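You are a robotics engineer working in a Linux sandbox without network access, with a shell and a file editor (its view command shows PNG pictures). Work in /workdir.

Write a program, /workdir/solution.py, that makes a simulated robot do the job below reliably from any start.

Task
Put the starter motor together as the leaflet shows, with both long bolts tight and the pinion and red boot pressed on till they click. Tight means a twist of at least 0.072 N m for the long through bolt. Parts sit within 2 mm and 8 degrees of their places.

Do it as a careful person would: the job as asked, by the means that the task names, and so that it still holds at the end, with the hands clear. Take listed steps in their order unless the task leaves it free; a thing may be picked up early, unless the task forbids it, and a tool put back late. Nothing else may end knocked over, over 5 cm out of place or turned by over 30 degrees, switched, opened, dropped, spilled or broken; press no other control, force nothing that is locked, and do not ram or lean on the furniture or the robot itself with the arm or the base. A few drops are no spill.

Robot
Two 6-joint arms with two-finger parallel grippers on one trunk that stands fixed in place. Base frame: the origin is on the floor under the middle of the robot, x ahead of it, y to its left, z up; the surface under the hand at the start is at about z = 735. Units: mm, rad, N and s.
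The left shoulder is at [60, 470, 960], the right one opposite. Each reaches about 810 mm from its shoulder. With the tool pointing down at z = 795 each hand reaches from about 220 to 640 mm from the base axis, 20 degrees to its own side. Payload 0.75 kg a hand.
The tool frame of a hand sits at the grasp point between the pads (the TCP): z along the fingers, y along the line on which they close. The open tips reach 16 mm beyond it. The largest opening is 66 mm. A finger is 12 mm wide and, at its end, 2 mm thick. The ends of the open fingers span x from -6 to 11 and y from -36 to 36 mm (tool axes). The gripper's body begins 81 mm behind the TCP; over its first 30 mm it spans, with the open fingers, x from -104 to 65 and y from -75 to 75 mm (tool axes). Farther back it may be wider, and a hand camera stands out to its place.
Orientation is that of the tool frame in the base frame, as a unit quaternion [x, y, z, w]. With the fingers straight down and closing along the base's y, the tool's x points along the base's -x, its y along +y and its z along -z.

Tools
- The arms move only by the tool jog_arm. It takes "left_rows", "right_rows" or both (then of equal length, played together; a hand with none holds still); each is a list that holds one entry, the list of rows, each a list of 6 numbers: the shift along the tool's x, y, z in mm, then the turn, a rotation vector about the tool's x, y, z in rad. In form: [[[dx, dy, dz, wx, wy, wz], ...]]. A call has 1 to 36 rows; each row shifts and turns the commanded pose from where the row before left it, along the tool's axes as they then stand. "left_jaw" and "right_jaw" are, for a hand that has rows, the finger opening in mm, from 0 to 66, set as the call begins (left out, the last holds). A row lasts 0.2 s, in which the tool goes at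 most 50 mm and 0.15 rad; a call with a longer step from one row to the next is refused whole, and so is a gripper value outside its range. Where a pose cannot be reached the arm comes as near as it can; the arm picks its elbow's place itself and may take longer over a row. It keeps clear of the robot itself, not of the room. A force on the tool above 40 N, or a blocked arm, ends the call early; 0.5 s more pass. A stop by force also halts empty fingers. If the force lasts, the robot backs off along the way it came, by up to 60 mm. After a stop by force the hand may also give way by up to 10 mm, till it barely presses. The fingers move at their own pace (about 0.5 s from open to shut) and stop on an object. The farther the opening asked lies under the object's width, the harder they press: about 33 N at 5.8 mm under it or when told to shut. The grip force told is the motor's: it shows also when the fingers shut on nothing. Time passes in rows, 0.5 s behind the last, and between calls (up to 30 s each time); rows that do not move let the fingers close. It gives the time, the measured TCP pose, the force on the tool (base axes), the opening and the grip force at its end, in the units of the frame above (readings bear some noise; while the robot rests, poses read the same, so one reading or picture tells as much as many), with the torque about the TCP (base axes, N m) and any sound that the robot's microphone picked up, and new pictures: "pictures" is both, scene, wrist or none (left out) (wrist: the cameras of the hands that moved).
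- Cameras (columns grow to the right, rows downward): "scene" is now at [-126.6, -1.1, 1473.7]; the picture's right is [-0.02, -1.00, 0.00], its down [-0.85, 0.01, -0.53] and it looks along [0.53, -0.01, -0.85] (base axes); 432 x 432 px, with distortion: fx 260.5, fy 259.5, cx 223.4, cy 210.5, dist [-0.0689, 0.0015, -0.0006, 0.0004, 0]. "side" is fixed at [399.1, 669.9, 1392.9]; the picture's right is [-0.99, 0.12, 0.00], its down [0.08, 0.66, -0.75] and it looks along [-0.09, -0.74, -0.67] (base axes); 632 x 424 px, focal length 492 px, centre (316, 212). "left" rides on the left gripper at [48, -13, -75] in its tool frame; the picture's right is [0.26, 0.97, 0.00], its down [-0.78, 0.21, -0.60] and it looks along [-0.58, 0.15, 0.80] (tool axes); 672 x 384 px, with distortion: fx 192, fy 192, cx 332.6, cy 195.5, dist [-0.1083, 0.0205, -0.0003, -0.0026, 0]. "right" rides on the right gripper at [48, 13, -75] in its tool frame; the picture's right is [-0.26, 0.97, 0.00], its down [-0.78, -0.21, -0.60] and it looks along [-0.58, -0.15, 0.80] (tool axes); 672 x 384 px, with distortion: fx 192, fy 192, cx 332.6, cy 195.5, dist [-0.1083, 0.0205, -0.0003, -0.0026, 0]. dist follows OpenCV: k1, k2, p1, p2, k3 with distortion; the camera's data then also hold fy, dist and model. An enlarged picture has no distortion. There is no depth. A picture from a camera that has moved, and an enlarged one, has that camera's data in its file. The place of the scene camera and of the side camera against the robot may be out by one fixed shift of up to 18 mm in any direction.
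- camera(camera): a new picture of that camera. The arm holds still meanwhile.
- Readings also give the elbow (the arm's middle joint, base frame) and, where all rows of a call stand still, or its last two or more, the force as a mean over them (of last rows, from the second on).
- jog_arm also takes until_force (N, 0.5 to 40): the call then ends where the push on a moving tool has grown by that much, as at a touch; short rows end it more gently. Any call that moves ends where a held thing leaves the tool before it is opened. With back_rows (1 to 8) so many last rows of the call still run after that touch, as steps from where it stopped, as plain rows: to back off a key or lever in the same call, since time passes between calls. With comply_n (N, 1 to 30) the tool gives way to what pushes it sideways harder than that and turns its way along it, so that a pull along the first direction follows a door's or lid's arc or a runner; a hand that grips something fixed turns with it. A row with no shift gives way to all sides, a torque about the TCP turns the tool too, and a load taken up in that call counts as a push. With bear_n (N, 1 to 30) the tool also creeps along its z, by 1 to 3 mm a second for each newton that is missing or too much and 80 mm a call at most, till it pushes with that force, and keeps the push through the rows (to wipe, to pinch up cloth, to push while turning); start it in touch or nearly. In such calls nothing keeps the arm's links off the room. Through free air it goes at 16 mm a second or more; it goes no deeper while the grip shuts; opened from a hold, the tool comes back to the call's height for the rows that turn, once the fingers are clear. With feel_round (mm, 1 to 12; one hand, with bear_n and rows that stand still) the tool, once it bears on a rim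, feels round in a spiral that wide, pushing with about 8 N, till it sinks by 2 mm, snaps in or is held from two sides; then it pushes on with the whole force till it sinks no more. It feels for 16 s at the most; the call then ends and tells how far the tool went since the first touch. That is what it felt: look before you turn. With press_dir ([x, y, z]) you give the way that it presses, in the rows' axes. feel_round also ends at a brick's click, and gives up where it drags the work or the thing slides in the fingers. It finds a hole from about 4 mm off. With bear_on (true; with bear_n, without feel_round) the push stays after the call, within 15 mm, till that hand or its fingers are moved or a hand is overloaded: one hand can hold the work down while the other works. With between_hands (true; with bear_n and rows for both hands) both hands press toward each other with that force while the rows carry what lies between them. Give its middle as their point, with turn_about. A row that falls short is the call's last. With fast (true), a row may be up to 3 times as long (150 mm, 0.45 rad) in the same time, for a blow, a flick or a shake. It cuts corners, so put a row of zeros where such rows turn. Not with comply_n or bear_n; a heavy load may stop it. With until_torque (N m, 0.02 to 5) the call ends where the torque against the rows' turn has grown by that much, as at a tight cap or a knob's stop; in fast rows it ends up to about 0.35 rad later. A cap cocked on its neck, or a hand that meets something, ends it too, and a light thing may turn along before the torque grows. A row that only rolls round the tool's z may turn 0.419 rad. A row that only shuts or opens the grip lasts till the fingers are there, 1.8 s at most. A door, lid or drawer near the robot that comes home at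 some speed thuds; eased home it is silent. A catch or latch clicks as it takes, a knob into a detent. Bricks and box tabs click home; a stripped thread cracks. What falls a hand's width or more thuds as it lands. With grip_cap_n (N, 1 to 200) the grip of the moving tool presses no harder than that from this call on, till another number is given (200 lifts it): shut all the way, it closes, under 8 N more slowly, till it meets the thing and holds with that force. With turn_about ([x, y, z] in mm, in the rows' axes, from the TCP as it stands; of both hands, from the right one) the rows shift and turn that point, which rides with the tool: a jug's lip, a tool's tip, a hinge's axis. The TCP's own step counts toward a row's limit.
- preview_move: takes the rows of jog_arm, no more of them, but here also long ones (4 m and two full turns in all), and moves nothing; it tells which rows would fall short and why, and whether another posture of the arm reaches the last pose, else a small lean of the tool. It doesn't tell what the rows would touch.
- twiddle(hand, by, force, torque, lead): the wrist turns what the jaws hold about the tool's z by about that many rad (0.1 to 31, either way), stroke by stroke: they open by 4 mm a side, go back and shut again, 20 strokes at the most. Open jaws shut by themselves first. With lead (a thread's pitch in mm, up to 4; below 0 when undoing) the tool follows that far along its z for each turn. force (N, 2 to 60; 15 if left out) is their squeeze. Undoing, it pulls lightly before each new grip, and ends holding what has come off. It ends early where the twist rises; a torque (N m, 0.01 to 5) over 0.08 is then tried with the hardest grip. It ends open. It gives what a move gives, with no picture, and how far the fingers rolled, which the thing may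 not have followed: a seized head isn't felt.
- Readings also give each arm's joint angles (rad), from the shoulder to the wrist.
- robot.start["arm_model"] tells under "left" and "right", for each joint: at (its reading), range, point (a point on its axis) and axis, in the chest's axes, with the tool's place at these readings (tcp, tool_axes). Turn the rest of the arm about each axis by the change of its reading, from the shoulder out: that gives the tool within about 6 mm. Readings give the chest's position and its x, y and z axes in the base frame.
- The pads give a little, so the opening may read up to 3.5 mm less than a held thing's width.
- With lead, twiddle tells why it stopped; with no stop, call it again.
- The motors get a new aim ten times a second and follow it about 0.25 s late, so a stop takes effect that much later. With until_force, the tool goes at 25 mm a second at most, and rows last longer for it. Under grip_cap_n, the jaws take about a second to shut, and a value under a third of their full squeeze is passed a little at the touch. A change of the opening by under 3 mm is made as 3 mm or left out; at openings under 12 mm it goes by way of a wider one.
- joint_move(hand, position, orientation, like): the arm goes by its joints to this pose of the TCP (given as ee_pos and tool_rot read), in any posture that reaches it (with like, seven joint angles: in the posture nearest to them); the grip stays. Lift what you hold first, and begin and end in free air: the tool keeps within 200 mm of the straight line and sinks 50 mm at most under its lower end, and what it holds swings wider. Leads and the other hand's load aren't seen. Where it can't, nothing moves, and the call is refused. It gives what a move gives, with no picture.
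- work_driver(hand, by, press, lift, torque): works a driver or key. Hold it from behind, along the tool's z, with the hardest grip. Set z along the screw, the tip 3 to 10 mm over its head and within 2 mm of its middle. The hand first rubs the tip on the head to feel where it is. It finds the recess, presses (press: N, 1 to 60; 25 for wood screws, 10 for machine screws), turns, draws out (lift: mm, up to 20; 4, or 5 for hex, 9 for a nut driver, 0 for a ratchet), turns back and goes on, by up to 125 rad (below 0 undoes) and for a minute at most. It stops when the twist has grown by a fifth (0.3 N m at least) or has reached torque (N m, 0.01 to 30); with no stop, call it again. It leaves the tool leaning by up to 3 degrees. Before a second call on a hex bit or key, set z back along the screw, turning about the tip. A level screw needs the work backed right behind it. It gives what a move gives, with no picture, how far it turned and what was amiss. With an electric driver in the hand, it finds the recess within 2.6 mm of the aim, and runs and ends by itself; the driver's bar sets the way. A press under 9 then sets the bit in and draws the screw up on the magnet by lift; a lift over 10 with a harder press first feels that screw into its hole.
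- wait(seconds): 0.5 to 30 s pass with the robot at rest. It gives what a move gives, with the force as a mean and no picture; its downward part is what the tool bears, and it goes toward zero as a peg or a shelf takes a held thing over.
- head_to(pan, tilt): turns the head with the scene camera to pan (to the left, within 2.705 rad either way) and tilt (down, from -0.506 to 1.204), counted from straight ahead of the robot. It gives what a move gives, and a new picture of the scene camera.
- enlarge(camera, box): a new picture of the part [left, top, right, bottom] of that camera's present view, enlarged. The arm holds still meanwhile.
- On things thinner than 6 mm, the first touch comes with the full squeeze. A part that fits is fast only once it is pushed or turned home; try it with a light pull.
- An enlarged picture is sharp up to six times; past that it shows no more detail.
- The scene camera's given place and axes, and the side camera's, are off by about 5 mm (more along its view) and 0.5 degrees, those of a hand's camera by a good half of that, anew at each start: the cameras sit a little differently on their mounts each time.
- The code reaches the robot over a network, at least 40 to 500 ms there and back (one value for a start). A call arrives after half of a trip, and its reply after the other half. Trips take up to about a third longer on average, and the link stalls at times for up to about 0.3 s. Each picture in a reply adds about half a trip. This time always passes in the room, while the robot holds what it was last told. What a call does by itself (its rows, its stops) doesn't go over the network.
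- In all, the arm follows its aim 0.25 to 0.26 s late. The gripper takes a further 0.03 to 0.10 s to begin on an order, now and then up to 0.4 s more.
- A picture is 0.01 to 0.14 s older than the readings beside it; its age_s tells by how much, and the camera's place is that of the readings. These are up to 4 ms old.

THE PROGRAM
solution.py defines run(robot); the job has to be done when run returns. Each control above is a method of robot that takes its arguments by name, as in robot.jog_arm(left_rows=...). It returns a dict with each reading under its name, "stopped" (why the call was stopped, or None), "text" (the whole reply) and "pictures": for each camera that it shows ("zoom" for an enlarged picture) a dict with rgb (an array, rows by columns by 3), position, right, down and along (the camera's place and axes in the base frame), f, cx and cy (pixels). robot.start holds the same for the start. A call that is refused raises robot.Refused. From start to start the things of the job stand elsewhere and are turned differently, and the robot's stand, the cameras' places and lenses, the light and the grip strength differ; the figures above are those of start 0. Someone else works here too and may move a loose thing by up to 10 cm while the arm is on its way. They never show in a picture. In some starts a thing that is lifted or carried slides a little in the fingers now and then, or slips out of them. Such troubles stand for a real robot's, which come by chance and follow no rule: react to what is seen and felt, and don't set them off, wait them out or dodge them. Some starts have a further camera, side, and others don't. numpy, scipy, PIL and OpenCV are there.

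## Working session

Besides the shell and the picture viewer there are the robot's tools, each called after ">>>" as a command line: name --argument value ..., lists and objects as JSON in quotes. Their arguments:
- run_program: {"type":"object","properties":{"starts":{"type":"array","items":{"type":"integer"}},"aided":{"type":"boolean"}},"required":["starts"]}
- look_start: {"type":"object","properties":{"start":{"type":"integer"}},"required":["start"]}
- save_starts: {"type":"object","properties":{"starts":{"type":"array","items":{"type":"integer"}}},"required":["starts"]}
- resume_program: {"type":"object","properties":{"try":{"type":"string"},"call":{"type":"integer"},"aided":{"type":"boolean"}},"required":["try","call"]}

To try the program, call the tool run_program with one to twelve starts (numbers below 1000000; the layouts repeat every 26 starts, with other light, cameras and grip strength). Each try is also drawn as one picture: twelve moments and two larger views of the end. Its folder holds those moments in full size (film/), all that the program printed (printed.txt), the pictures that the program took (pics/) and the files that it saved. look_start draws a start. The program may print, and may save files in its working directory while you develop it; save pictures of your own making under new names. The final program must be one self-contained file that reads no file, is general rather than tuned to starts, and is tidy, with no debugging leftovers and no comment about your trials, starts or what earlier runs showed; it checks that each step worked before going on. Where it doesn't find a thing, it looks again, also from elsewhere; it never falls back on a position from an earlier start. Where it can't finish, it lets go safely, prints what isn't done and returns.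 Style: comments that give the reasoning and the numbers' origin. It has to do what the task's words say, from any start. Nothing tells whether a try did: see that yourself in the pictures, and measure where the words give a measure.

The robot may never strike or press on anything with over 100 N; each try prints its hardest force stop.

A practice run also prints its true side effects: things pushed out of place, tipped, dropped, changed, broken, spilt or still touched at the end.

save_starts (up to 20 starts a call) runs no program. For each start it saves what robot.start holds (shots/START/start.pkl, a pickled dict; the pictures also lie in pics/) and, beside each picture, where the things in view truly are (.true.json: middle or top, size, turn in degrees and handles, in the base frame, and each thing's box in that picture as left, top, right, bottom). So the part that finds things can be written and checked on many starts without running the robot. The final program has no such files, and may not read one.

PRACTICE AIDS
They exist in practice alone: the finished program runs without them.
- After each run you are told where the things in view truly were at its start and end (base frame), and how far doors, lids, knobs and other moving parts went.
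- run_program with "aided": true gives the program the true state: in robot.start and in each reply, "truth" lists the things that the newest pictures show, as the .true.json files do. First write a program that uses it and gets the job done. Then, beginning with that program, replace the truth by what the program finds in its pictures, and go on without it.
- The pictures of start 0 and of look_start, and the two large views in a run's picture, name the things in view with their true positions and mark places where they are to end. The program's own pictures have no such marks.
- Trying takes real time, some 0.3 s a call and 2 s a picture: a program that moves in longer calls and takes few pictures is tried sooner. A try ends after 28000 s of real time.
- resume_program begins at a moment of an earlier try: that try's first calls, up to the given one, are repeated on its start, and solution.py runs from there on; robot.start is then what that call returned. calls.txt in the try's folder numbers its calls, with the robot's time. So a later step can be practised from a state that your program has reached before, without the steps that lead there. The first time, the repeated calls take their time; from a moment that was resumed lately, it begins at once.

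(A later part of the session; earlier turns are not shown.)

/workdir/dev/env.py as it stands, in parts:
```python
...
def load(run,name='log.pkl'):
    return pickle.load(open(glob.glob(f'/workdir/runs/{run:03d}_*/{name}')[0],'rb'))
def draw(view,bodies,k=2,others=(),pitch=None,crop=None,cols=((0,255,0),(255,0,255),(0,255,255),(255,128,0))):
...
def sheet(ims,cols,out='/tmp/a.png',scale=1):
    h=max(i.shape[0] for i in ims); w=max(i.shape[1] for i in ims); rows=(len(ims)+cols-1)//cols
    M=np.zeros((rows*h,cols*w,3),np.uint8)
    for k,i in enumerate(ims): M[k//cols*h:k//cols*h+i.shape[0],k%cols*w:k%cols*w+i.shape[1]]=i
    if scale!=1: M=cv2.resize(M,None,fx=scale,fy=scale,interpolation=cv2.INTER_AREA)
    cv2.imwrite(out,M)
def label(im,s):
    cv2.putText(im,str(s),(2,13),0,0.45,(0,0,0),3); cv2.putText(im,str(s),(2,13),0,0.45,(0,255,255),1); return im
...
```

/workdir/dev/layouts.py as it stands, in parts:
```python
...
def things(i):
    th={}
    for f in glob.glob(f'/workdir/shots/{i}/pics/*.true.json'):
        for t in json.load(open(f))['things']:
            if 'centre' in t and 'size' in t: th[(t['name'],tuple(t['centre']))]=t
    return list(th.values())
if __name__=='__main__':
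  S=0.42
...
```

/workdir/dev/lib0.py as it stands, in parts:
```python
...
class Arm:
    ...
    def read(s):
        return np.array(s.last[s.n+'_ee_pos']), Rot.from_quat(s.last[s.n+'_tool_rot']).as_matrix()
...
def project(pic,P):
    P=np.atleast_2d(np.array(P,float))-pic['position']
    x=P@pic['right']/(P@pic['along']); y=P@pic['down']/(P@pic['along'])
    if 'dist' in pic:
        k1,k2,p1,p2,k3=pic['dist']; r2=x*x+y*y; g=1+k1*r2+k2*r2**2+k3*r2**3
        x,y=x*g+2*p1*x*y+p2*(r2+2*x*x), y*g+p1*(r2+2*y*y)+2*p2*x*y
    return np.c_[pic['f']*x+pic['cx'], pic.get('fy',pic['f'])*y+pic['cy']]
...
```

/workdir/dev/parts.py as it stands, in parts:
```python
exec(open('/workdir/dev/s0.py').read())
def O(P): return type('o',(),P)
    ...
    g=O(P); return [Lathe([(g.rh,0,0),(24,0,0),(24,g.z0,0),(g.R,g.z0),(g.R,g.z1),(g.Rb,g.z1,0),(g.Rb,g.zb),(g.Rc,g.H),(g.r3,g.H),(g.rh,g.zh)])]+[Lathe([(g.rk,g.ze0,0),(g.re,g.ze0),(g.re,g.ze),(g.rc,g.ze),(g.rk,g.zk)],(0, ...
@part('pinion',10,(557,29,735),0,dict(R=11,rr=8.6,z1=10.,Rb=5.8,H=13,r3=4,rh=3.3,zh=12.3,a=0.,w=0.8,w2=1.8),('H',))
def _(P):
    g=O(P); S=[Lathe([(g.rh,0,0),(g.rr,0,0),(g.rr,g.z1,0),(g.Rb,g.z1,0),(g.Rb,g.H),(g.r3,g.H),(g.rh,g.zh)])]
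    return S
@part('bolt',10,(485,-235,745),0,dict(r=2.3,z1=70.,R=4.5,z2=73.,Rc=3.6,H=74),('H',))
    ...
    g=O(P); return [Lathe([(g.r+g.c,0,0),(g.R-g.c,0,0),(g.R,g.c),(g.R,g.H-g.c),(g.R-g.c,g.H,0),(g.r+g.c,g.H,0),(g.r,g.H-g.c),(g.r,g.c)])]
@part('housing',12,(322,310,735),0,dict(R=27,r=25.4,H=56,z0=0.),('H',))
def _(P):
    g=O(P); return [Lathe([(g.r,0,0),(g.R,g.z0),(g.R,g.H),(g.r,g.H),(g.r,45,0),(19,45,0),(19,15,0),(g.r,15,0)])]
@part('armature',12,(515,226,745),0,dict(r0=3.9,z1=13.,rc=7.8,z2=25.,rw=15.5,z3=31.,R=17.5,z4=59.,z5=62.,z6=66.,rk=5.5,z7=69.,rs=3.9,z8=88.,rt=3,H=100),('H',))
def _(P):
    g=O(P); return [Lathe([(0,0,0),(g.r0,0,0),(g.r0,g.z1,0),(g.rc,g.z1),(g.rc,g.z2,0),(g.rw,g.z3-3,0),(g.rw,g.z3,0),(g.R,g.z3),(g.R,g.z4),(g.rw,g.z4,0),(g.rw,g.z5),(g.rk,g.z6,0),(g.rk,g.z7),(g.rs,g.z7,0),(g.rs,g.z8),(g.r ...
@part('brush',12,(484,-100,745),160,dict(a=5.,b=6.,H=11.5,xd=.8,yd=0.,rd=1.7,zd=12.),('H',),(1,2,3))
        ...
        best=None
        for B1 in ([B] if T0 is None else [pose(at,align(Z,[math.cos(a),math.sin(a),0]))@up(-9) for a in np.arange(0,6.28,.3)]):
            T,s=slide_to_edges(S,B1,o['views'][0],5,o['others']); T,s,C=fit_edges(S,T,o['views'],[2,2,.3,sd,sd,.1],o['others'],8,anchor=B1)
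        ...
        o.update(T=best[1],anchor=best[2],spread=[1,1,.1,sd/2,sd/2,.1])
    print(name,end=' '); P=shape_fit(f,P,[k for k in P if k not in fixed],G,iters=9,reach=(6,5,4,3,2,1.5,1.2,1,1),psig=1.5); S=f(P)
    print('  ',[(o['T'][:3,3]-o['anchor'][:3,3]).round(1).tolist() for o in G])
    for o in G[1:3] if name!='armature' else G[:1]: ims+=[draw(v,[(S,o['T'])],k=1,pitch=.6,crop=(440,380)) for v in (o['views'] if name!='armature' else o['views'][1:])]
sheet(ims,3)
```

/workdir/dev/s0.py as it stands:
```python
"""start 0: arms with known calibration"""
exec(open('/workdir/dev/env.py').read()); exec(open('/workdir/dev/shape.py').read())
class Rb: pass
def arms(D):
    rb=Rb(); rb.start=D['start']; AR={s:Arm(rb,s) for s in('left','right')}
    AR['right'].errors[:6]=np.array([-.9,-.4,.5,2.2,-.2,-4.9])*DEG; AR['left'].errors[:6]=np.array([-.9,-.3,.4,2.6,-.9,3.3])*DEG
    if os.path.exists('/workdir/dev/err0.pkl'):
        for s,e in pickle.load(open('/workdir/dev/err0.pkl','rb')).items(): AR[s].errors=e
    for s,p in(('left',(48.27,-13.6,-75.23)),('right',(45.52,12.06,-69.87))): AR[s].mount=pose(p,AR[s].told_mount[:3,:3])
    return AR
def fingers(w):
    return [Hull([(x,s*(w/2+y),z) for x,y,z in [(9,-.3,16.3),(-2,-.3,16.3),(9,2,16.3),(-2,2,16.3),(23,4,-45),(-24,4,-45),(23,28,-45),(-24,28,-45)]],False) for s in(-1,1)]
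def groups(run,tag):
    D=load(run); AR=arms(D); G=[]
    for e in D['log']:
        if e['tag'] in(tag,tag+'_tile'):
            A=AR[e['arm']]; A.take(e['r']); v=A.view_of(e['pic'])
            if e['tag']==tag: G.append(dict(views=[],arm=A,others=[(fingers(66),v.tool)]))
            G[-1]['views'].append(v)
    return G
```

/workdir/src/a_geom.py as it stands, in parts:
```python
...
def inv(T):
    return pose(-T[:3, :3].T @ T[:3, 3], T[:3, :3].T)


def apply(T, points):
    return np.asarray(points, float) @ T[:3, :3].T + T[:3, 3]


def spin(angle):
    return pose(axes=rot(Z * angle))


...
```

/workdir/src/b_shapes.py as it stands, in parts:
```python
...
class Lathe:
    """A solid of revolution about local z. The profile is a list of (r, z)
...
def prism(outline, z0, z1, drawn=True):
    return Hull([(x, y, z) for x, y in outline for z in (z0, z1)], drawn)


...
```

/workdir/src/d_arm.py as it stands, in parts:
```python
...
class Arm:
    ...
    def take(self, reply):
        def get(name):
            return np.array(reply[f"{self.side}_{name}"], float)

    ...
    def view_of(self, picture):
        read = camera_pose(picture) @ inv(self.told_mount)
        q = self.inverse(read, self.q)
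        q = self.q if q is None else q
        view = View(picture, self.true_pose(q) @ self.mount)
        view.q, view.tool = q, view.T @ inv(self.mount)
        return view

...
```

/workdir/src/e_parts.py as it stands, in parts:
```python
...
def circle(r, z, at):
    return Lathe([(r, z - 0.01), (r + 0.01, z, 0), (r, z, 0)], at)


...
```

View /workdir/start0/pics/000_side.png

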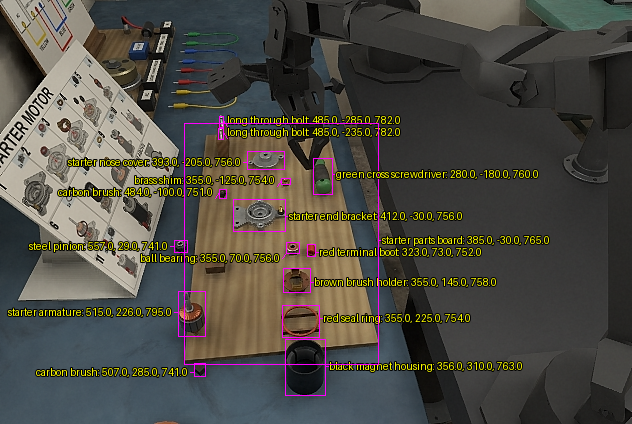

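View /workdir/start0/pics/000_scene.png

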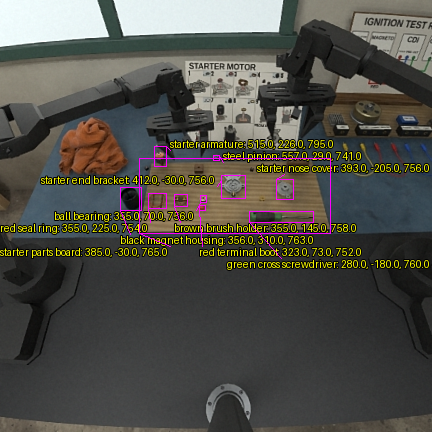

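```bash
cd /workdir; rm -f /tmp/a.png; time python3 dev/parts.py pinion bolt boot housing armature
```

```text
pinion share 0.600 R=11.00(1.50), rr=8.67(0.04), z1=10.00(1.50), Rb=5.64(0.02), r3=3.87(0.02), rh=3.18(0.02), zh=12.39(0.03), a=0.00(1.50), w=0.80(1.50), w2=1.80(1.50)
   [[-0.9, -1.3, -0.0], [1.5, -2.7, -0.0]]
bolt share 0.501 r=2.23(0.02), z1=69.66(0.04), R=4.46(0.03), z2=73.00(1.50), Rc=3.31(0.02)
   [[-0.3, -1.2, -0.0], [0.4, -1.7, -0.0], [0.8, -1.1, 0.0]]
boot share 0.616 R=7.44(0.01), z1=12.78(0.03), R2=6.23(0.04), z2=16.17(0.03), R3=3.09(1.26), H=18.14(0.81), r3=4.46(0.03), rh=3.33(0.03), zh=1.02(0.04)
   [[1.0, 1.2, -0.0], [4.1, 3.1, 0.2], [0.7, 0.3, -0.1]]
housing share 0.178 R=25.47(0.05), r=24.91(0.05), z0=0.07(1.42)
   [[-1.7, 3.2, 0.0], [-1.6, -4.4, 0.0], [6.8, -1.4, 0.0]]
armature share 0.471 r0=3.90(1.50), z1=4.97(0.25), rc=8.07(0.04), z2=25.00(1.50), rw=15.78(0.02), z3=27.59(0.12), R=18.03(0.02), z4=53.12(0.09), z5=56.48(0.08), z6=60.77(0.19), rk=6.10(0.02), z7=63.43(0.08), rs=3.95(0.01), z8=87.21(0.07), rt=3.21(0.02)
   [[5.3, 0.5, 0.1], [4.0, -3.8, 0.4], [2.0, 0.8, 0.1], [0.8, 0.5, 0.1]]
real	0m5.264s
user	0m5.305s
sys	0m0.199s
```

View /tmp/a.png

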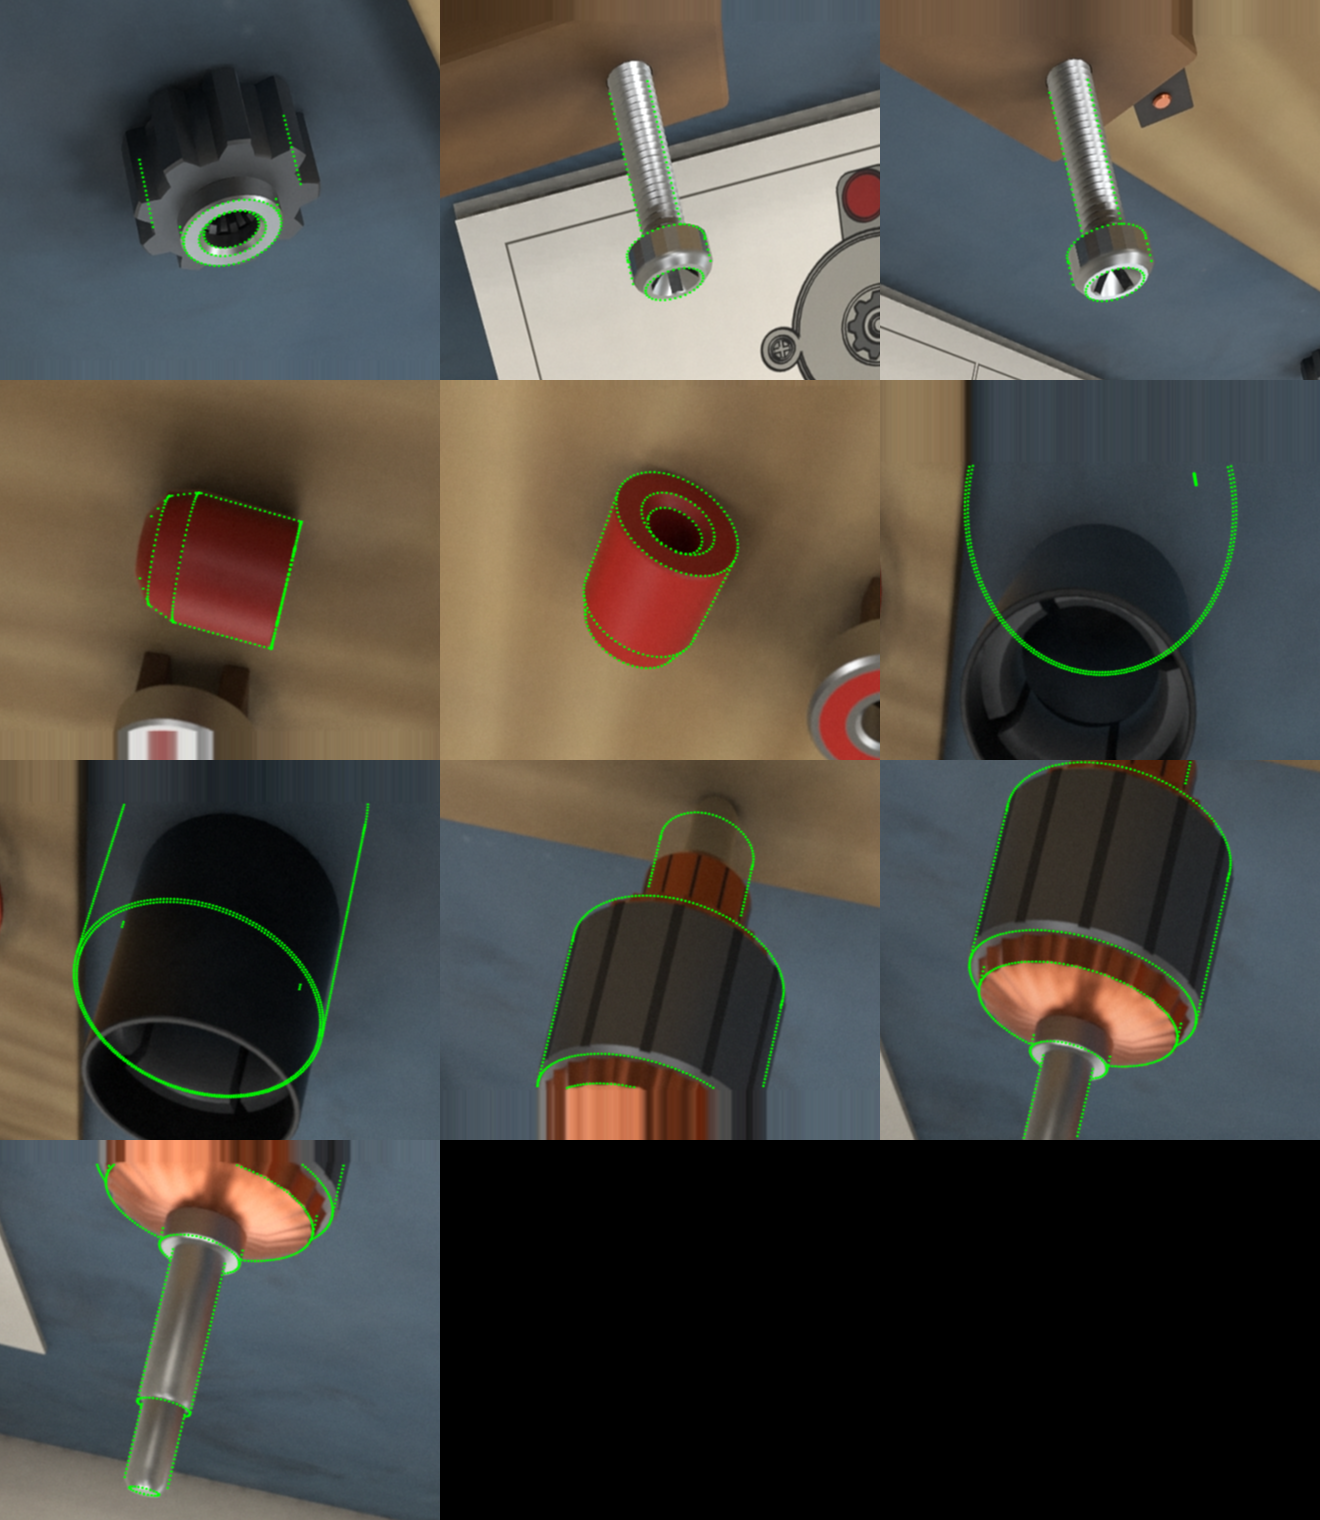

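```bash
cd /workdir; python3 - <<'E'
import re
s=open('dev/parts.py').read()
s=s.replace("(322,310,735),0,dict(R=27,r=25.4,H=56,z0=0.)","(356,310,735),0,dict(R=27,r=25.4,H=56,z0=0.,rm=19.5,zm=48.)")
s=s.replace("(g.r,45,0),(19,45,0),(19,15,0),(g.r,15,0)])]","(g.r,g.zm,0),(g.rm,g.zm),(g.rm,15,0),(g.r,15,0)])]")
s=s.replace("dict(r0=3.9,z1=13.,rc=7.8,z2=25.,rw=15.5,z3=31.,R=17.5,z4=59.,z5=62.,z6=66.,rk=5.5,z7=69.,rs=3.9,z8=88.,rt=3,H=100),('H',))","dict(r0=3.9,z1=15.,rc=7.9,z2=25.,rw=15.3,z3=31.,R=17.5,z4=55.,z5=58.5,z6=62.,rk=5.9,z7=65.,rs=3.9,z8=88.,rt=3,H=100),('H','R','z2'))")
s=s.replace("Lathe([(0,0,0),(g.r0,0,0),(g.r0,g.z1,0)","Lathe([(0,0,0),(g.r0,0),(g.r0,g.z1,0)")
s=s.replace("""    g=O(P); S=[Lathe([(g.rh,0,0),(g.rr,0,0),(g.rr,g.z1,0),(g.Rb,g.z1,0),(g.Rb,g.H),(g.r3,g.H),(g.rh,g.zh)])]
""","""    g=O(P); S=[Lathe([(g.rh,0,0),(g.rr,0,0),(g.rr,g.z1,0),(g.Rb,g.z1),(g.Rb,g.H),(g.r3,g.H),(g.rh,g.zh)])]
    for k in range(10):
        c,s=math.cos(g.a/10+k*math.pi/5),math.sin(g.a/10+k*math.pi/5)
        t=prism([(x*c-y*s,x*s+y*c) for x,y in((g.rr-.2,-g.w2),(g.R,-g.w),(g.R,g.w),(g.rr-.2,g.w2))],0,g.z1); t.lines=[l for l in t.lines if np.hypot(l[:,0],l[:,1]).max()>10]; S.append(t)
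""").replace("dict(R=11,rr=8.6,z1=10.,Rb=5.8","dict(R=11,rr=8.6,z1=9.,Rb=5.7")
s=s.replace("for B1 in ([B] if T0 is None else","for B1 in ([B@spin(a) for a in np.arange(0,.62,.08)] if name=='pinion' else [B] if T0 is None else")
open('dev/parts.py','w').write(s)
E
rm -f /tmp/a.png; time python3 dev/parts.py pinion housing armature
```

```text
pinion share 0.363 R=10.88(0.02), rr=8.27(0.63), z1=9.86(0.03), Rb=5.64(0.02), r3=3.87(0.03), rh=3.18(0.02), zh=12.40(0.03), a=-0.15(0.19), w=0.52(0.02), w2=1.92(0.31)
   [[-1.0, -1.3, 0.1], [1.5, -2.6, -0.1]]
housing share 0.562 R=26.38(0.02), r=26.15(0.02), z0=1.72(0.13), rm=20.33(0.03), zm=45.74(0.09)
   [[-0.1, 0.0, -0.3], [-0.7, 0.5, -0.0], [-0.6, 2.0, 0.4]]
armature share 0.520 r0=3.55(0.04), z1=14.65(0.07), rc=8.01(0.04), rw=15.37(0.02), z3=30.54(0.06), z4=54.71(0.05), z5=58.04(0.05), z6=62.04(0.21), rk=6.06(0.02), z7=64.70(0.05), rs=3.88(0.01), z8=88.01(0.06), rt=3.13(0.02)
   [[1.5, 1.1, 0.3], [1.0, -1.2, 0.4], [1.4, 0.6, 0.2], [0.5, 0.2, -0.2]]
real	0m4.713s
user	0m4.760s
sys	0m0.232s
```

View /tmp/a.png

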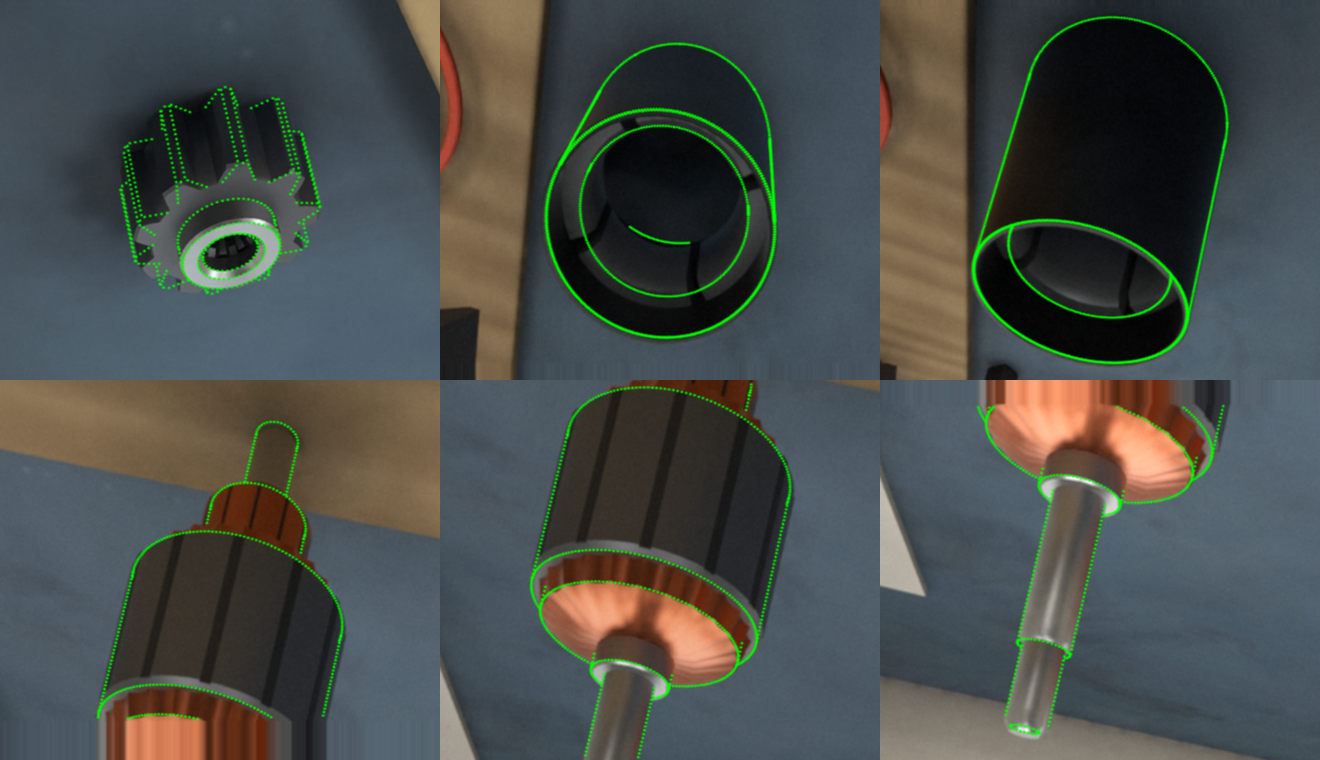

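```bash
cd /workdir; python3 - <<'E'
s=open('dev/parts.py').read()
s=s.replace("for k in range(10):\n        c,s=math.cos(g.a/10+k*math.pi/5),math.sin(g.a/10+k*math.pi/5)","for k in range(9):\n        c,s=math.cos(k*math.pi/4.5),math.sin(k*math.pi/4.5)")
s=s.replace("dict(R=27,r=25.4,H=56,z0=0.,rm=19.5,zm=48.),('H',)","dict(R=27,r=25.4,H=56,z0=0.,rm=20.3,zm=46.),('H','R','z0')")
s=s.replace("reach=(6,5,4,3,2,1.5,1.2,1,1)","reach=(2,2,1.5,1.5,1,1,1,1,1) if name=='housing' else (6,5,4,3,2,1.5,1.2,1,1)")
s=s.replace("np.arange(0,.62,.08)","np.arange(0,.7,.08)")
s=s.replace("draw(v,[(S,o['T'])],k=1,pitch=.6,crop=(440,380))","draw(v,[(S,o['T'])],k=2,pitch=1.2,crop=(660,700))").replace("sheet(ims,3)","sheet(ims,3,scale=.8)")
open('dev/parts.py','w').write(s)
E
rm -f /tmp/a.png; time python3 dev/parts.py pinion housing
```

```text
pinion share 0.595 R=10.74(0.01), rr=8.68(0.13), z1=9.97(0.02), Rb=5.67(0.02), r3=3.87(0.02), rh=3.19(0.03), zh=12.39(0.03), a=0.00(1.50), w=1.27(0.01), w2=1.96(0.05)
   [[-0.9, -1.3, -0.0], [1.5, -2.7, -0.1]]
housing share 0.590 r=25.66(0.02), rm=20.46(0.03), zm=44.49(0.09)
   [[-0.2, 0.0, 0.5], [0.2, 0.4, 0.3], [1.8, 2.1, -0.1]]
real	0m2.581s
user	0m2.701s
sys	0m0.160s
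```

View /tmp/a.png

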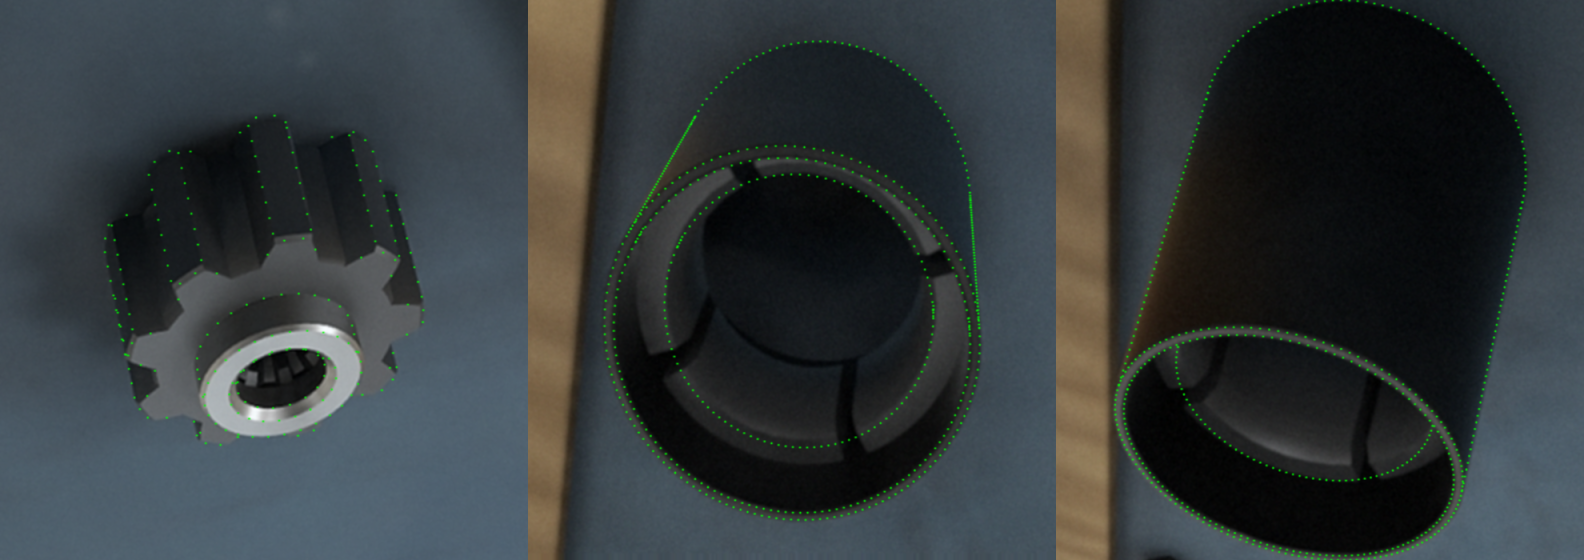

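```bash
cd /workdir
cat > dev/reach.py <<'E'
exec(open('/workdir/dev/layouts.py').read().split("if __name__")[0])
import math
def tilt(p,sy,z):
    d=math.hypot(p[0]-60,p[1]-sy)
    for t in range(0,90):
        a=math.radians(t)
        if math.hypot(d-216*math.sin(a),z+216*math.cos(a)-960)<590: return t
    return 99
for i in range(26):
    th=things(i); B=[t for t in th if 'bracket' in t['name']][0]['centre']
    s='%2d B(%3d,%4d) %2d/%2d |'%(i,B[0],B[1],tilt(B,470,760),tilt(B,-470,760))
    for k in('bearing','holder','ring','shim','brush','armature','housing','cover','bolt','pinion','boot'):
        for t in th:
            if t['name'].endswith(k): s+=' %s %2d/%2d'%(k[:3],tilt(t['centre'],470,t['centre'][2]),tilt(t['centre'],-470,t['centre'][2]))
    print(s.replace('99','--'))
print(set(t['name'] for i in range(26) for t in things(i)))
E
python3 dev/reach.py
```

```text
 0 B(412, -30)  6/ 0 | bea  0/ 7 hol  0/26 rin  0/ 7 rin  0/52 shi 21/ 0 bru 35/ 0 bru  0/-- arm  0/-- hou  0/-- cov 51/ 0 bol --/ 0 bol --/ 0 pin 21/33 boo  0/ 4
 1 B(362,-130) 23/ 0 | bea  0/ 0 hol  0/ 0 rin  0/ 0 rin  0/15 shi 44/ 0 bru 28/ 0 bru  0/ 4 arm  0/46 hou  0/17 cov --/ 0 bol --/ 0 bol --/ 0 pin 56/ 0 boo --/ 0
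 2 B(412,  20)  0/ 4 | bea  0/19 hol  0/40 rin  0/19 rin  0/-- shi  8/ 0 bru 41/14 bru  0/-- arm  0/-- hou  0/62 cov 28/ 0 bol 67/ 0 bol --/ 0 pin 22/ 0 boo 32/ 0
 3 B(363, -87) 12/ 0 | bea  0/ 0 hol  0/ 4 rin  0/ 0 rin  0/24 shi 32/ 0 bru --/ 0 bru  0/-- arm  0/51 hou  0/33 cov 66/ 0 bol --/ 0 bol --/ 0 pin 42/ 0 boo 12/ 0
 4 B(406, -43)  8/ 0 | bea  0/ 4 hol  0/22 rin  0/ 4 rin  0/47 shi 23/ 0 bru 48/ 0 bru  0/36 arm  0/-- hou  0/73 cov 47/ 0 bol --/ 0 bol --/ 0 pin 28/22 boo 23/ 3
 5 B(412,-130) 30/ 0 | bea  0/ 0 hol  0/ 1 rin  0/ 0 rin  0/21 shi 52/ 0 bru 63/ 0 bru  0/25 arm  0/ 6 hou  0/40 cov --/ 0 bol --/ 0 bol --/ 0 pin --/ 0 boo --/ 0
 6 B(446,  15)  2/ 8 | bea  0/22 hol  0/43 rin  0/22 rin  0/-- shi 15/ 0 bru 38/14 bru  0/-- arm  0/47 hou  0/-- cov 43/ 0 bol --/ 0 bol --/ 0 pin --/11 boo  0/ 0
 7 B(362, -30)  0/ 0 | bea  0/ 1 hol  0/20 rin  0/ 1 rin  0/44 shi 15/ 0 bru  4/31 bru  0/47 arm  0/22 hou  0/-- cov 28/ 0 bol --/ 0 bol --/ 0 pin 46/ 0 boo 22/ 6
 8 B(443,  16)  2/ 8 | bea  0/22 hol  0/43 rin  0/22 rin  0/-- shi 14/ 0 bru 47/24 bru  0/-- arm  0/-- hou  0/-- cov 35/ 0 bol --/ 0 bol --/ 0 pin 26/ 4 boo 29/33
 9 B(412,  20)  0/ 4 | bea  0/19 hol  0/40 rin  0/19 rin  0/-- shi  8/ 0 bru  9/45 arm  0/-- hou  0/69 cov 28/ 0 bol 67/ 0 bol --/ 0 pin 29/17 boo  0/ 0
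10 B(347, -68)  6/ 0 | bea  0/ 0 hol  0/ 8 rin  0/ 0 rin  0/29 shi 24/ 0 bru 36/ 0 bru  0/53 arm  0/48 hou  0/37 cov 49/ 0 bol --/ 0 bol --/ 0 pin 19/ 1 boo 30/ 0
11 B(362,  70)  0/ 8 | bea  0/27 hol  0/52 rin  0/27 rin  0/-- shi  0/ 0 bru  1/ 0 bru  0/-- arm  0/-- hou  0/-- cov 15/ 0 bol 35/ 0 bol 51/ 0 pin  0/48 boo  6/22
12 B(412,  20)  0/ 4 | bea  0/19 hol  0/40 rin  0/19 rin  0/-- shi  8/ 0 bru 11/17 bru  0/-- arm  0/-- hou  0/-- cov 28/ 0 bol 67/ 0 bol --/ 0 pin 39/ 0 boo 68/ 7
13 B(467,-124) 38/ 0 | bea  5/ 0 hol  0/10 rin  5/ 0 rin  0/29 shi 65/ 0 bru 27/ 0 bru 16/56 arm 24/23 hou  0/31 cov --/ 0 bol --/ 0 bol --/ 0 pin --/ 0 boo --/ 0
14 B(417, -40)  9/ 0 | bea  0/ 5 hol  0/23 rin  0/ 5 rin  0/47 shi 24/ 0 bru 30/ 0 bru  0/-- arm  0/-- hou  0/34 cov 50/ 0 bol --/ 0 bol --/ 0 pin  0/12 boo 25/10
15 B(362,  70)  0/ 8 | bea  0/27 hol  0/52 rin  0/27 rin  0/-- shi  0/ 0 bru  0/29 bru  0/59 arm  0/-- hou  0/-- cov 19/ 0 bol 35/ 0 bol 51/ 0 pin 39/ 0 boo  0/22
16 B(345,  33)  0/ 0 | bea  0/14 hol  0/35 rin  0/14 rin  0/-- shi  0/ 0 bru  6/33 bru  0/-- arm  0/58 hou  0/-- cov 18/ 0 bol 43/ 0 bol 67/ 0 pin 25/ 0 boo 39/ 0
17 B(412, -30)  6/ 0 | bea  0/ 7 hol  0/26 rin  0/ 7 rin  0/52 shi 21/ 0 bru 24/ 0 bru  0/56 arm  0/40 hou  0/-- cov 44/ 0 bol --/ 0 bol --/ 0 pin 68/ 0 boo 46/ 0
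18 B(412,  70)  0/15 | bea  0/33 hol  0/64 rin  0/33 rin  0/-- shi  0/ 0 bru  0/39 bru  0/59 arm  0/-- hou  0/-- cov 25/11 bol 44/ 0 bol 67/ 0 pin  0/11 boo 20/35
19 B(357, -22)  0/ 0 | bea  0/ 3 hol  0/22 rin  0/ 3 rin  0/47 shi 12/ 0 bru  9/19 bru  0/35 arm  0/40 hou  0/73 cov 40/ 0 bol --/ 0 bol --/ 0 pin 16/ 0 boo  0/ 3
20 B(362, -80) 11/ 0 | bea  0/ 0 hol  0/ 7 rin  0/ 0 rin  0/28 shi 28/ 0 bru --/ 0 bru  0/21 arm 15/34 hou  0/49 cov 68/ 0 bol --/ 0 bol --/ 0 pin 27/ 7 boo 31/ 0
21 B(412,-130) 30/ 0 | bea  0/ 0 hol  0/ 1 rin  0/ 0 rin  0/21 shi 52/ 0 bru --/ 0 bru  0/ 6 arm  0/39 hou 11/29 cov --/ 0 bol --/ 0 bol --/ 0 pin --/ 0 boo 65/ 0
22 B(362,  20)  0/ 0 | bea  0/14 hol  0/34 rin  0/14 rin  0/-- shi  3/ 0 bru  4/26 bru  0/46 arm  0/-- hou  0/40 cov 20/ 0 bol 51/ 0 bol --/ 0 pin  8/10 boo 44/ 0
23 B(362, -80) 11/ 0 | bea  0/ 0 hol  0/ 7 rin  0/ 0 rin  0/28 shi 28/ 0 bru 40/ 0 bru  0/46 arm  0/23 hou  0/37 cov 57/ 0 bol --/ 0 bol --/ 0 pin 32/ 1 boo 10/ 5
24 B(347,-129) 21/ 0 | bea  0/ 0 hol  0/ 0 rin  0/ 0 rin  0/15 shi 41/ 0 bru 11/ 0 bru  0/ 0 arm  0/ 8 hou  0/34 cov --/ 0 bol --/ 0 bol --/ 0 pin  6/ 0 boo 45/ 0
25 B(412,  20)  0/ 4 | bea  0/19 hol  0/40 rin  0/19 rin  0/-- shi  8/ 0 bru 15/10 bru  0/-- arm  0/42 hou  0/-- cov 40/ 0 bol 67/ 0 bol --/ 0 pin --/ 0 boo 31/ 3
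{'starter end bracket', 'brown brush holder', 'green cross screwdriver', 'ball bearing', 'carbon brush', 'long through bolt', 'steel pinion', 'black magnet housing', 'brass shim', 'starter parts board', 'red terminal boot', 'starter armature', 'red seal ring', 'starter nose cover', 'starter leaflet'}
```

```bash
cd /workdir; cat dev/t3.py | head -60; python3 - <<'E'
exec(open('/workdir/dev/env.py').read())
D=load(12); print([(i,e['tag'],e.get('arm','')[:1]) for i,e in enumerate(D['log'])])
print(D['start'].keys()); print({k:(v if k!='rgb' else v.shape) for k,v in D['start']['pictures']['scene'].items()})
m=D['start']['arm_model']['left']; print(np.array(m['range']), np.array(m['point']), np.array(m['axis']),m['at'])
E
python3 -c "
import json;d=json.load(open('/workdir/shots/1/pics/'+sorted(__import__('os').listdir('/workdir/shots/1/pics'))[-1]));print(d['things'][:3]);print([t for t in d['things'] if 'leaf' in t['name']])"
```

```text
def run(robot):
    L=Arm(robot,'left'); R=Arm(robot,'right')
    for A in(L,R): A.learn=lambda *a:None
    R.errors[:6]=np.array([-.9,-.4,.5,2.2,-.2,-4.9])*DEG; L.errors[:6]=np.array([-.9,-.3,.4,2.6,-.9,3.3])*DEG
    park={A:pose([330,A.sign*380,1000],hand_axes(0,0)) for A in(L,R)}
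    jgo(L,park[L])
    def visit(A,P,rad,tag,views,tiles=()):
        for yaw,tilt,dist in views:
            T=look_pose(A,P,yaw,tilt,dist)
            if not jgo(A,T): continue
            A.relax(); e=gap(T,A.tool)[:3]
            if np.abs(e).max()>12: print('BAD',tag,e); save(robot); raise Exception
            rawzoom(A,ball(P,rad),tag)
            for t in tiles: rawzoom(A,ball(np.array(P)+t,20),tag+'_tile')
    A=R; P=np.array([412,-30,757])
    jgo(R,pose([400,-100,900],hand_axes(0,0))); jgo(R,look_pose(R,P,20,0,135)); R.relax()
    q=R.q.copy(); C=np.array([0,-12,4,0,-3,0])*1e-3; B=np.array([3,21,7,3,7,3])*1e-3
    frame=zoom_frame(View(A.lens,A.tool@A.mount),ball(P,22))
    for i in range(14):
        A.play([A.forward(q+C-B-0.01)]*3+[A.forward(q+C+B)]*3+[A.forward(q+C)])
        LOG.append(dict(tag='rep',arm='right',pic=robot.enlarge(camera='right',box=frame)['pictures']['zoom'],r=slim(A.reply)))
        if i%2: A.take(robot.wait(seconds=0.5))
        else: A.play([A.aim]*2)
        LOG.append(dict(tag='rep2',arm='right',pic=robot.enlarge(camera='right',box=frame)['pictures']['zoom'],r=slim(A.reply)))
    jgo(R,pose([400,-200,900],hand_axes(0,0)))
    # own fingers at several openings
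    for A in(L,R):
        for w in (66,40,20,0):
            A.play([A.aim]*4,jaw=w)
            LOG.append(dict(tag='own_full',arm=A.side,pic=robot.camera(camera=A.side)['pictures'][A.side],r=slim(A.reply)))
            for y in ([0] if w<30 else [-w/2,w/2]):
                rawzoom(A,ball(apply(A.tool,[0,y,6]),16),'own')
        A.play([A.aim]*3,jaw=66)
    jgo(R,park[R])
    jgo(L,pose([330,100,900],hand_axes(-0.5,0)))
    visit(L,[355,145,757],26,'holder',[(-40,-12,125),(0,35,140),(-50,35,140),(-100,20,140)])
    visit(L,[355,225,754],32,'ring',[(-40,-12,135),(-50,30,150)])
    jgo(L,pose([330,300,900],hand_axes(-0.3,0)))
    visit(L,[356,310,770],42,'housing',[(0,-12,170),(0,10,170),(0,40,180)])
    jgo(L,pose([380,260,900],hand_axes(-0.3,0)))
    visit(L,[515,226,795],54,'armature',[(-10,50,170),(-40,55,170)],[(0,0,-30),(0,0,0),(0,0,30)])
    visit(L,[507,285,741],10,'brush',[(-10,40,140)])
    jgo(L,pose([420,260,940],hand_axes(-0.3,0)))
    visit(L,[515,226,830],25,'armature',[(-10,-12,170),(-10,20,160)])
    jgo(L,pose([400,260,940],hand_axes(-0.3,0))); jgo(L,park[L])
    jgo(R,pose([420,-160,890],hand_axes(0.5,0)))
    for yaw,tilt in[(40,0),(20,35),(70,35)]:
        jgo(R,look_pose(R,[484,-100,751],yaw,tilt,135)); R.relax()
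        LOG.append(dict(tag='brush_full',arm='right',pic=robot.camera(camera='right')['pictures']['right'],r=slim(R.reply)))
        rawzoom(R,ball([484,-100,751],12),'brush')
    # the right hand seen from the left one
    jgo(R,pose([380,-150,900],hand_axes(0.5,0)))
    for yawR in (0,90,180,45):
        jgo(L,pose([350,200,960],hand_axes(-1.0,0.5)))
        jgo(R,pose([350,-70,900],hand_axes(yawR*DEG,0)),jaw=30); R.relax()
        c=apply(R.tool,[0,0,-40])
        jgo(L,look_pose(L,c,-90,70,250)); L.relax()
        for tag,pts in(('other',ball(c,75)),('other_tip',ball(apply(R.tool,[0,0,-5]),30)),('other_far',ball(c+[0,0,70],170))):
            rawzoom(L,pts,tag,other=slim(R.reply))
    jgo(L,park[L])
[(0, 'rep', 'r'), (1, 'rep2', 'r'), (2, 'rep', 'r'), (3, 'rep2', 'r'), (4, 'rep', 'r'), (5, 'rep2', 'r'), (6, 'rep', 'r'), (7, 'rep2', 'r'), (8, 'rep', 'r'), (9, 'rep2', 'r'), (10, 'rep', 'r'), (11, 'rep2', 'r'), (12, 'rep', 'r'), (13, 'rep2', 'r'), (14, 'rep', 'r'), (15, 'rep2', 'r'), (16, 'rep', 'r'), (17, 'rep2', 'r'), (18, 'rep', 'r'), (19, 'rep2', 'r'), (20, 'rep', 'r'), (21, 'rep2', 'r'), (22, 'rep', 'r'), (23, 'rep2', 'r'), (24, 'rep', 'r'), (25, 'rep2', 'r'), (26, 'rep', 'r'), (27, 'rep2', 'r'), (28, 'own_full', 'l'), (29, 'own', 'l'), (30, 'own', 'l'), (31, 'own_full', 'l'), (32, 'own', 'l'), (33, 'own', 'l'), (34, 'own_full', 'l'), (35, 'own', 'l'), (36, 'own_full', 'l'), (37, 'own', 'l'), (38, 'own_full', 'r'), (39, 'own', 'r'), (40, 'own', 'r'), (41, 'own_full', 'r'), (42, 'own', 'r'), (43, 'own', 'r'), (44, 'own_full', 'r'), (45, 'own', 'r'), (46, 'own_full', 'r'), (47, 'own', 'r'), (48, 'holder', 'l'), (49, 'holder', 'l'), (50, 'holder', 'l'), (51, 'ring', 'l'), (52, 'ring', 'l'), (53, 'housing', 'l'), (54, 'housing', 'l'), (55, 'housing', 'l'), (56, 'armature',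 'l'), (57, 'armature_tile', 'l'), (58, 'armature_tile', 'l'), (59, 'armature_tile', 'l'), (60, 'armature', 'l'), (61, 'armature_tile', 'l'), (62, 'armature_tile', 'l'), (63, 'armature_tile', 'l'), (64, 'brush', 'l'), (65, 'armature', 'l'), (66, 'armature', 'l'), (67, 'brush_full', 'r'), (68, 'brush', 'r'), (69, 'brush_full', 'r'), (70, 'brush', 'r'), (71, 'brush_full', 'r'), (72, 'brush', 'r'), (73, 'other', 'l'), (74, 'other_tip', 'l'), (75, 'other_far', 'l'), (76, 'other', 'l'), (77, 'other_tip', 'l'), (78, 'other_far', 'l'), (79, 'other', 'l'), (80, 'other_tip', 'l'), (81, 'other_far', 'l'), (82, 'other', 'l'), (83, 'other_tip', 'l'), (84, 'other_far', 'l')]
dict_keys(['stopped', 'text', 'clock', 'left_ee_pos', 'left_tool_rot', 'left_contact_force', 'left_wrist_torque', 'left_grip_width', 'left_grip_force', 'left_joint angles', 'left_elbow', 'right_ee_pos', 'right_tool_rot', 'right_contact_force', 'right_wrist_torque', 'right_grip_width', 'right_grip_force', 'right_joint angles', 'right_elbow', 'chest position', 'chest axes', 'head pan, tilt', 'pictures', 'arm_model'])
{'position': array([-126.6,   -1.1, 1473.7]), 'right': array([-0.02, -1.  ,  0.  ]), 'down': array([-0.85,  0.01, -0.53]), 'along': array([ 0.53, -0.01, -0.85]), 'f': 260.5, 'cx': 223.4, 'cy': 210.5, 'fy': 259.5, 'dist': array([-0.07,  0.  , -0.  ,  0.  ,  0.  ]), 'model': 'radial', 'age_s': 0.026, 'rgb': (432, 432, 3)}
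[[-3.05  3.05]
 [-1.82  1.22]
 [ 0.    0.  ]
 [ 0.03  3.11]
 [-3.05  3.05]
 [-1.83  2.2 ]
 [-3.05  3.05]] [[ 60.  470.  -48.1]
 [ 60.  470.    0. ]
 [ 60.  470.    0. ]
 [162.9 332.9 253.3]
 [282.5 173.6 235.4]
 [342.2  93.9 226.5]
 [341.5  95.2 121.8]] [[ 0.    0.   -1.  ]
 [ 0.8   0.6   0.  ]
 [ 0.    0.    0.  ]
 [ 0.8   0.6   0.  ]
 [-0.6   0.8   0.09]
 [ 0.8   0.6   0.  ]
 [ 0.01 -0.01  1.  ]] [0.92694, 0.39898, 0.0, 1.26135, -0.00087, 1.49522, 0.92677]
[{'name': 'starter end bracket', 'centre': [362.0, -130.0, 756.0], 'size': [82.0, 100.0, 23.0], 'yaw': -90.0, 'tilt': 0, 'foot_top_z': [745.0, 768.0], 'box': [278, 223, 338, 265]}, {'name': 'ball bearing', 'centre': [305.0, -30.0, 756.0], 'size': [22.0, 22.0, 7.0], 'yaw': -90.0, 'tilt': 0, 'foot_top_z': [753.0, 760.0], 'box': [365, 259, 379, 271]}, {'name': 'brown brush holder', 'centre': [305.0, 45.0, 758.0], 'size': [45.0, 45.0, 9.0], 'yaw': -90.0, 'tilt': 0, 'foot_top_z': [753.0, 762.0], 'box': [385, 284, 414, 310]}]
[{'name': 'starter leaflet', 'centre': [643.0, -96.0, 868.0], 'size': [420.0, 193.0, 265.0], 'yaw': -97.0, 'tilt': 0, 'foot_top_z': [735.0, 1000.0], 'box': [53, 113, 260, 424]}]
```

```bash
cd /workdir; cat > dev/hand.py <<'E'
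exec(open('/workdir/dev/s0.py').read())
D=load(12); AR=arms(D); L,R=AR['left'],AR['right']; ims=[]
for i in (73,76,79,82,75,78):
    e=D['log'][i]; L.take(e['r']); R.take(e['other']); v=L.view_of(e['pic']); T=R.tool
    im=cv2.resize(v.rgb[...,::-1],None,fx=1,fy=1); im=np.clip((im/255.)**.55*255,0,255).astype(np.uint8)
    # grid in the tool plane that faces the camera
    d=inv(T)[:3,:3]@v.T[:3,2]; ax=X if abs(d[1])>abs(d[0]) else Y
    for a in range(-120,121,20):
        for z in range(-220,21,20):
            p=v.project(apply(T,ax*a+Z*z)); cv2.circle(im,tuple(int(x) for x in p),2 if a and z%100 else 3,(0,255,0) if a else (0,0,255),-1)
    p=v.project(apply(T,ax*100)); cv2.putText(im,'+100 '+'xy'[int(ax[1])],tuple(int(x) for x in p),0,.5,(0,255,255))
    ims.append(label(im,(i,apply(inv(T),v.eye).round())))
sheet(ims,2)
E
rm -f /tmp/a.png; python3 dev/hand.py; python3 - <<'E'
exec(open('/workdir/dev/layouts.py').read().split("if __name__")[0])
for i in range(26):
    th=things(i); l=[t for t in th if 'leaf' in t['name']]; b=[t for t in th if 'board' in t['name']][0]
    far=max((t for t in th if t['name'].split()[-1] in('brush','pinion','boot','armature','housing','cover')),key=lambda t:t['centre'][0])
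    print(i,b['centre'][:2],l and (l[0]['centre'][:2],l[0]['size'],l[0]['yaw']),far['name'].split()[-1],far['centre'][:2],end=' | ' if i%2==0 else '\n')
E
```

```text
0 [385.0, -30.0] [] pinion [557.0, 29.0] | 1 [335.0, -130.0] ([643.0, -96.0], [420.0, 193.0, 265.0], -97.0) boot [454.0, -285.0]
2 [385.0, 20.0] [] brush [554.0, -65.0] | 3 [336.0, -89.0] ([643.0, -86.0], [420.0, 193.0, 265.0], -80.0) brush [477.0, 228.0]Traceback (most recent call last):
  File "<stdin>", line 3, in <module>
IndexError: list index out of range
```

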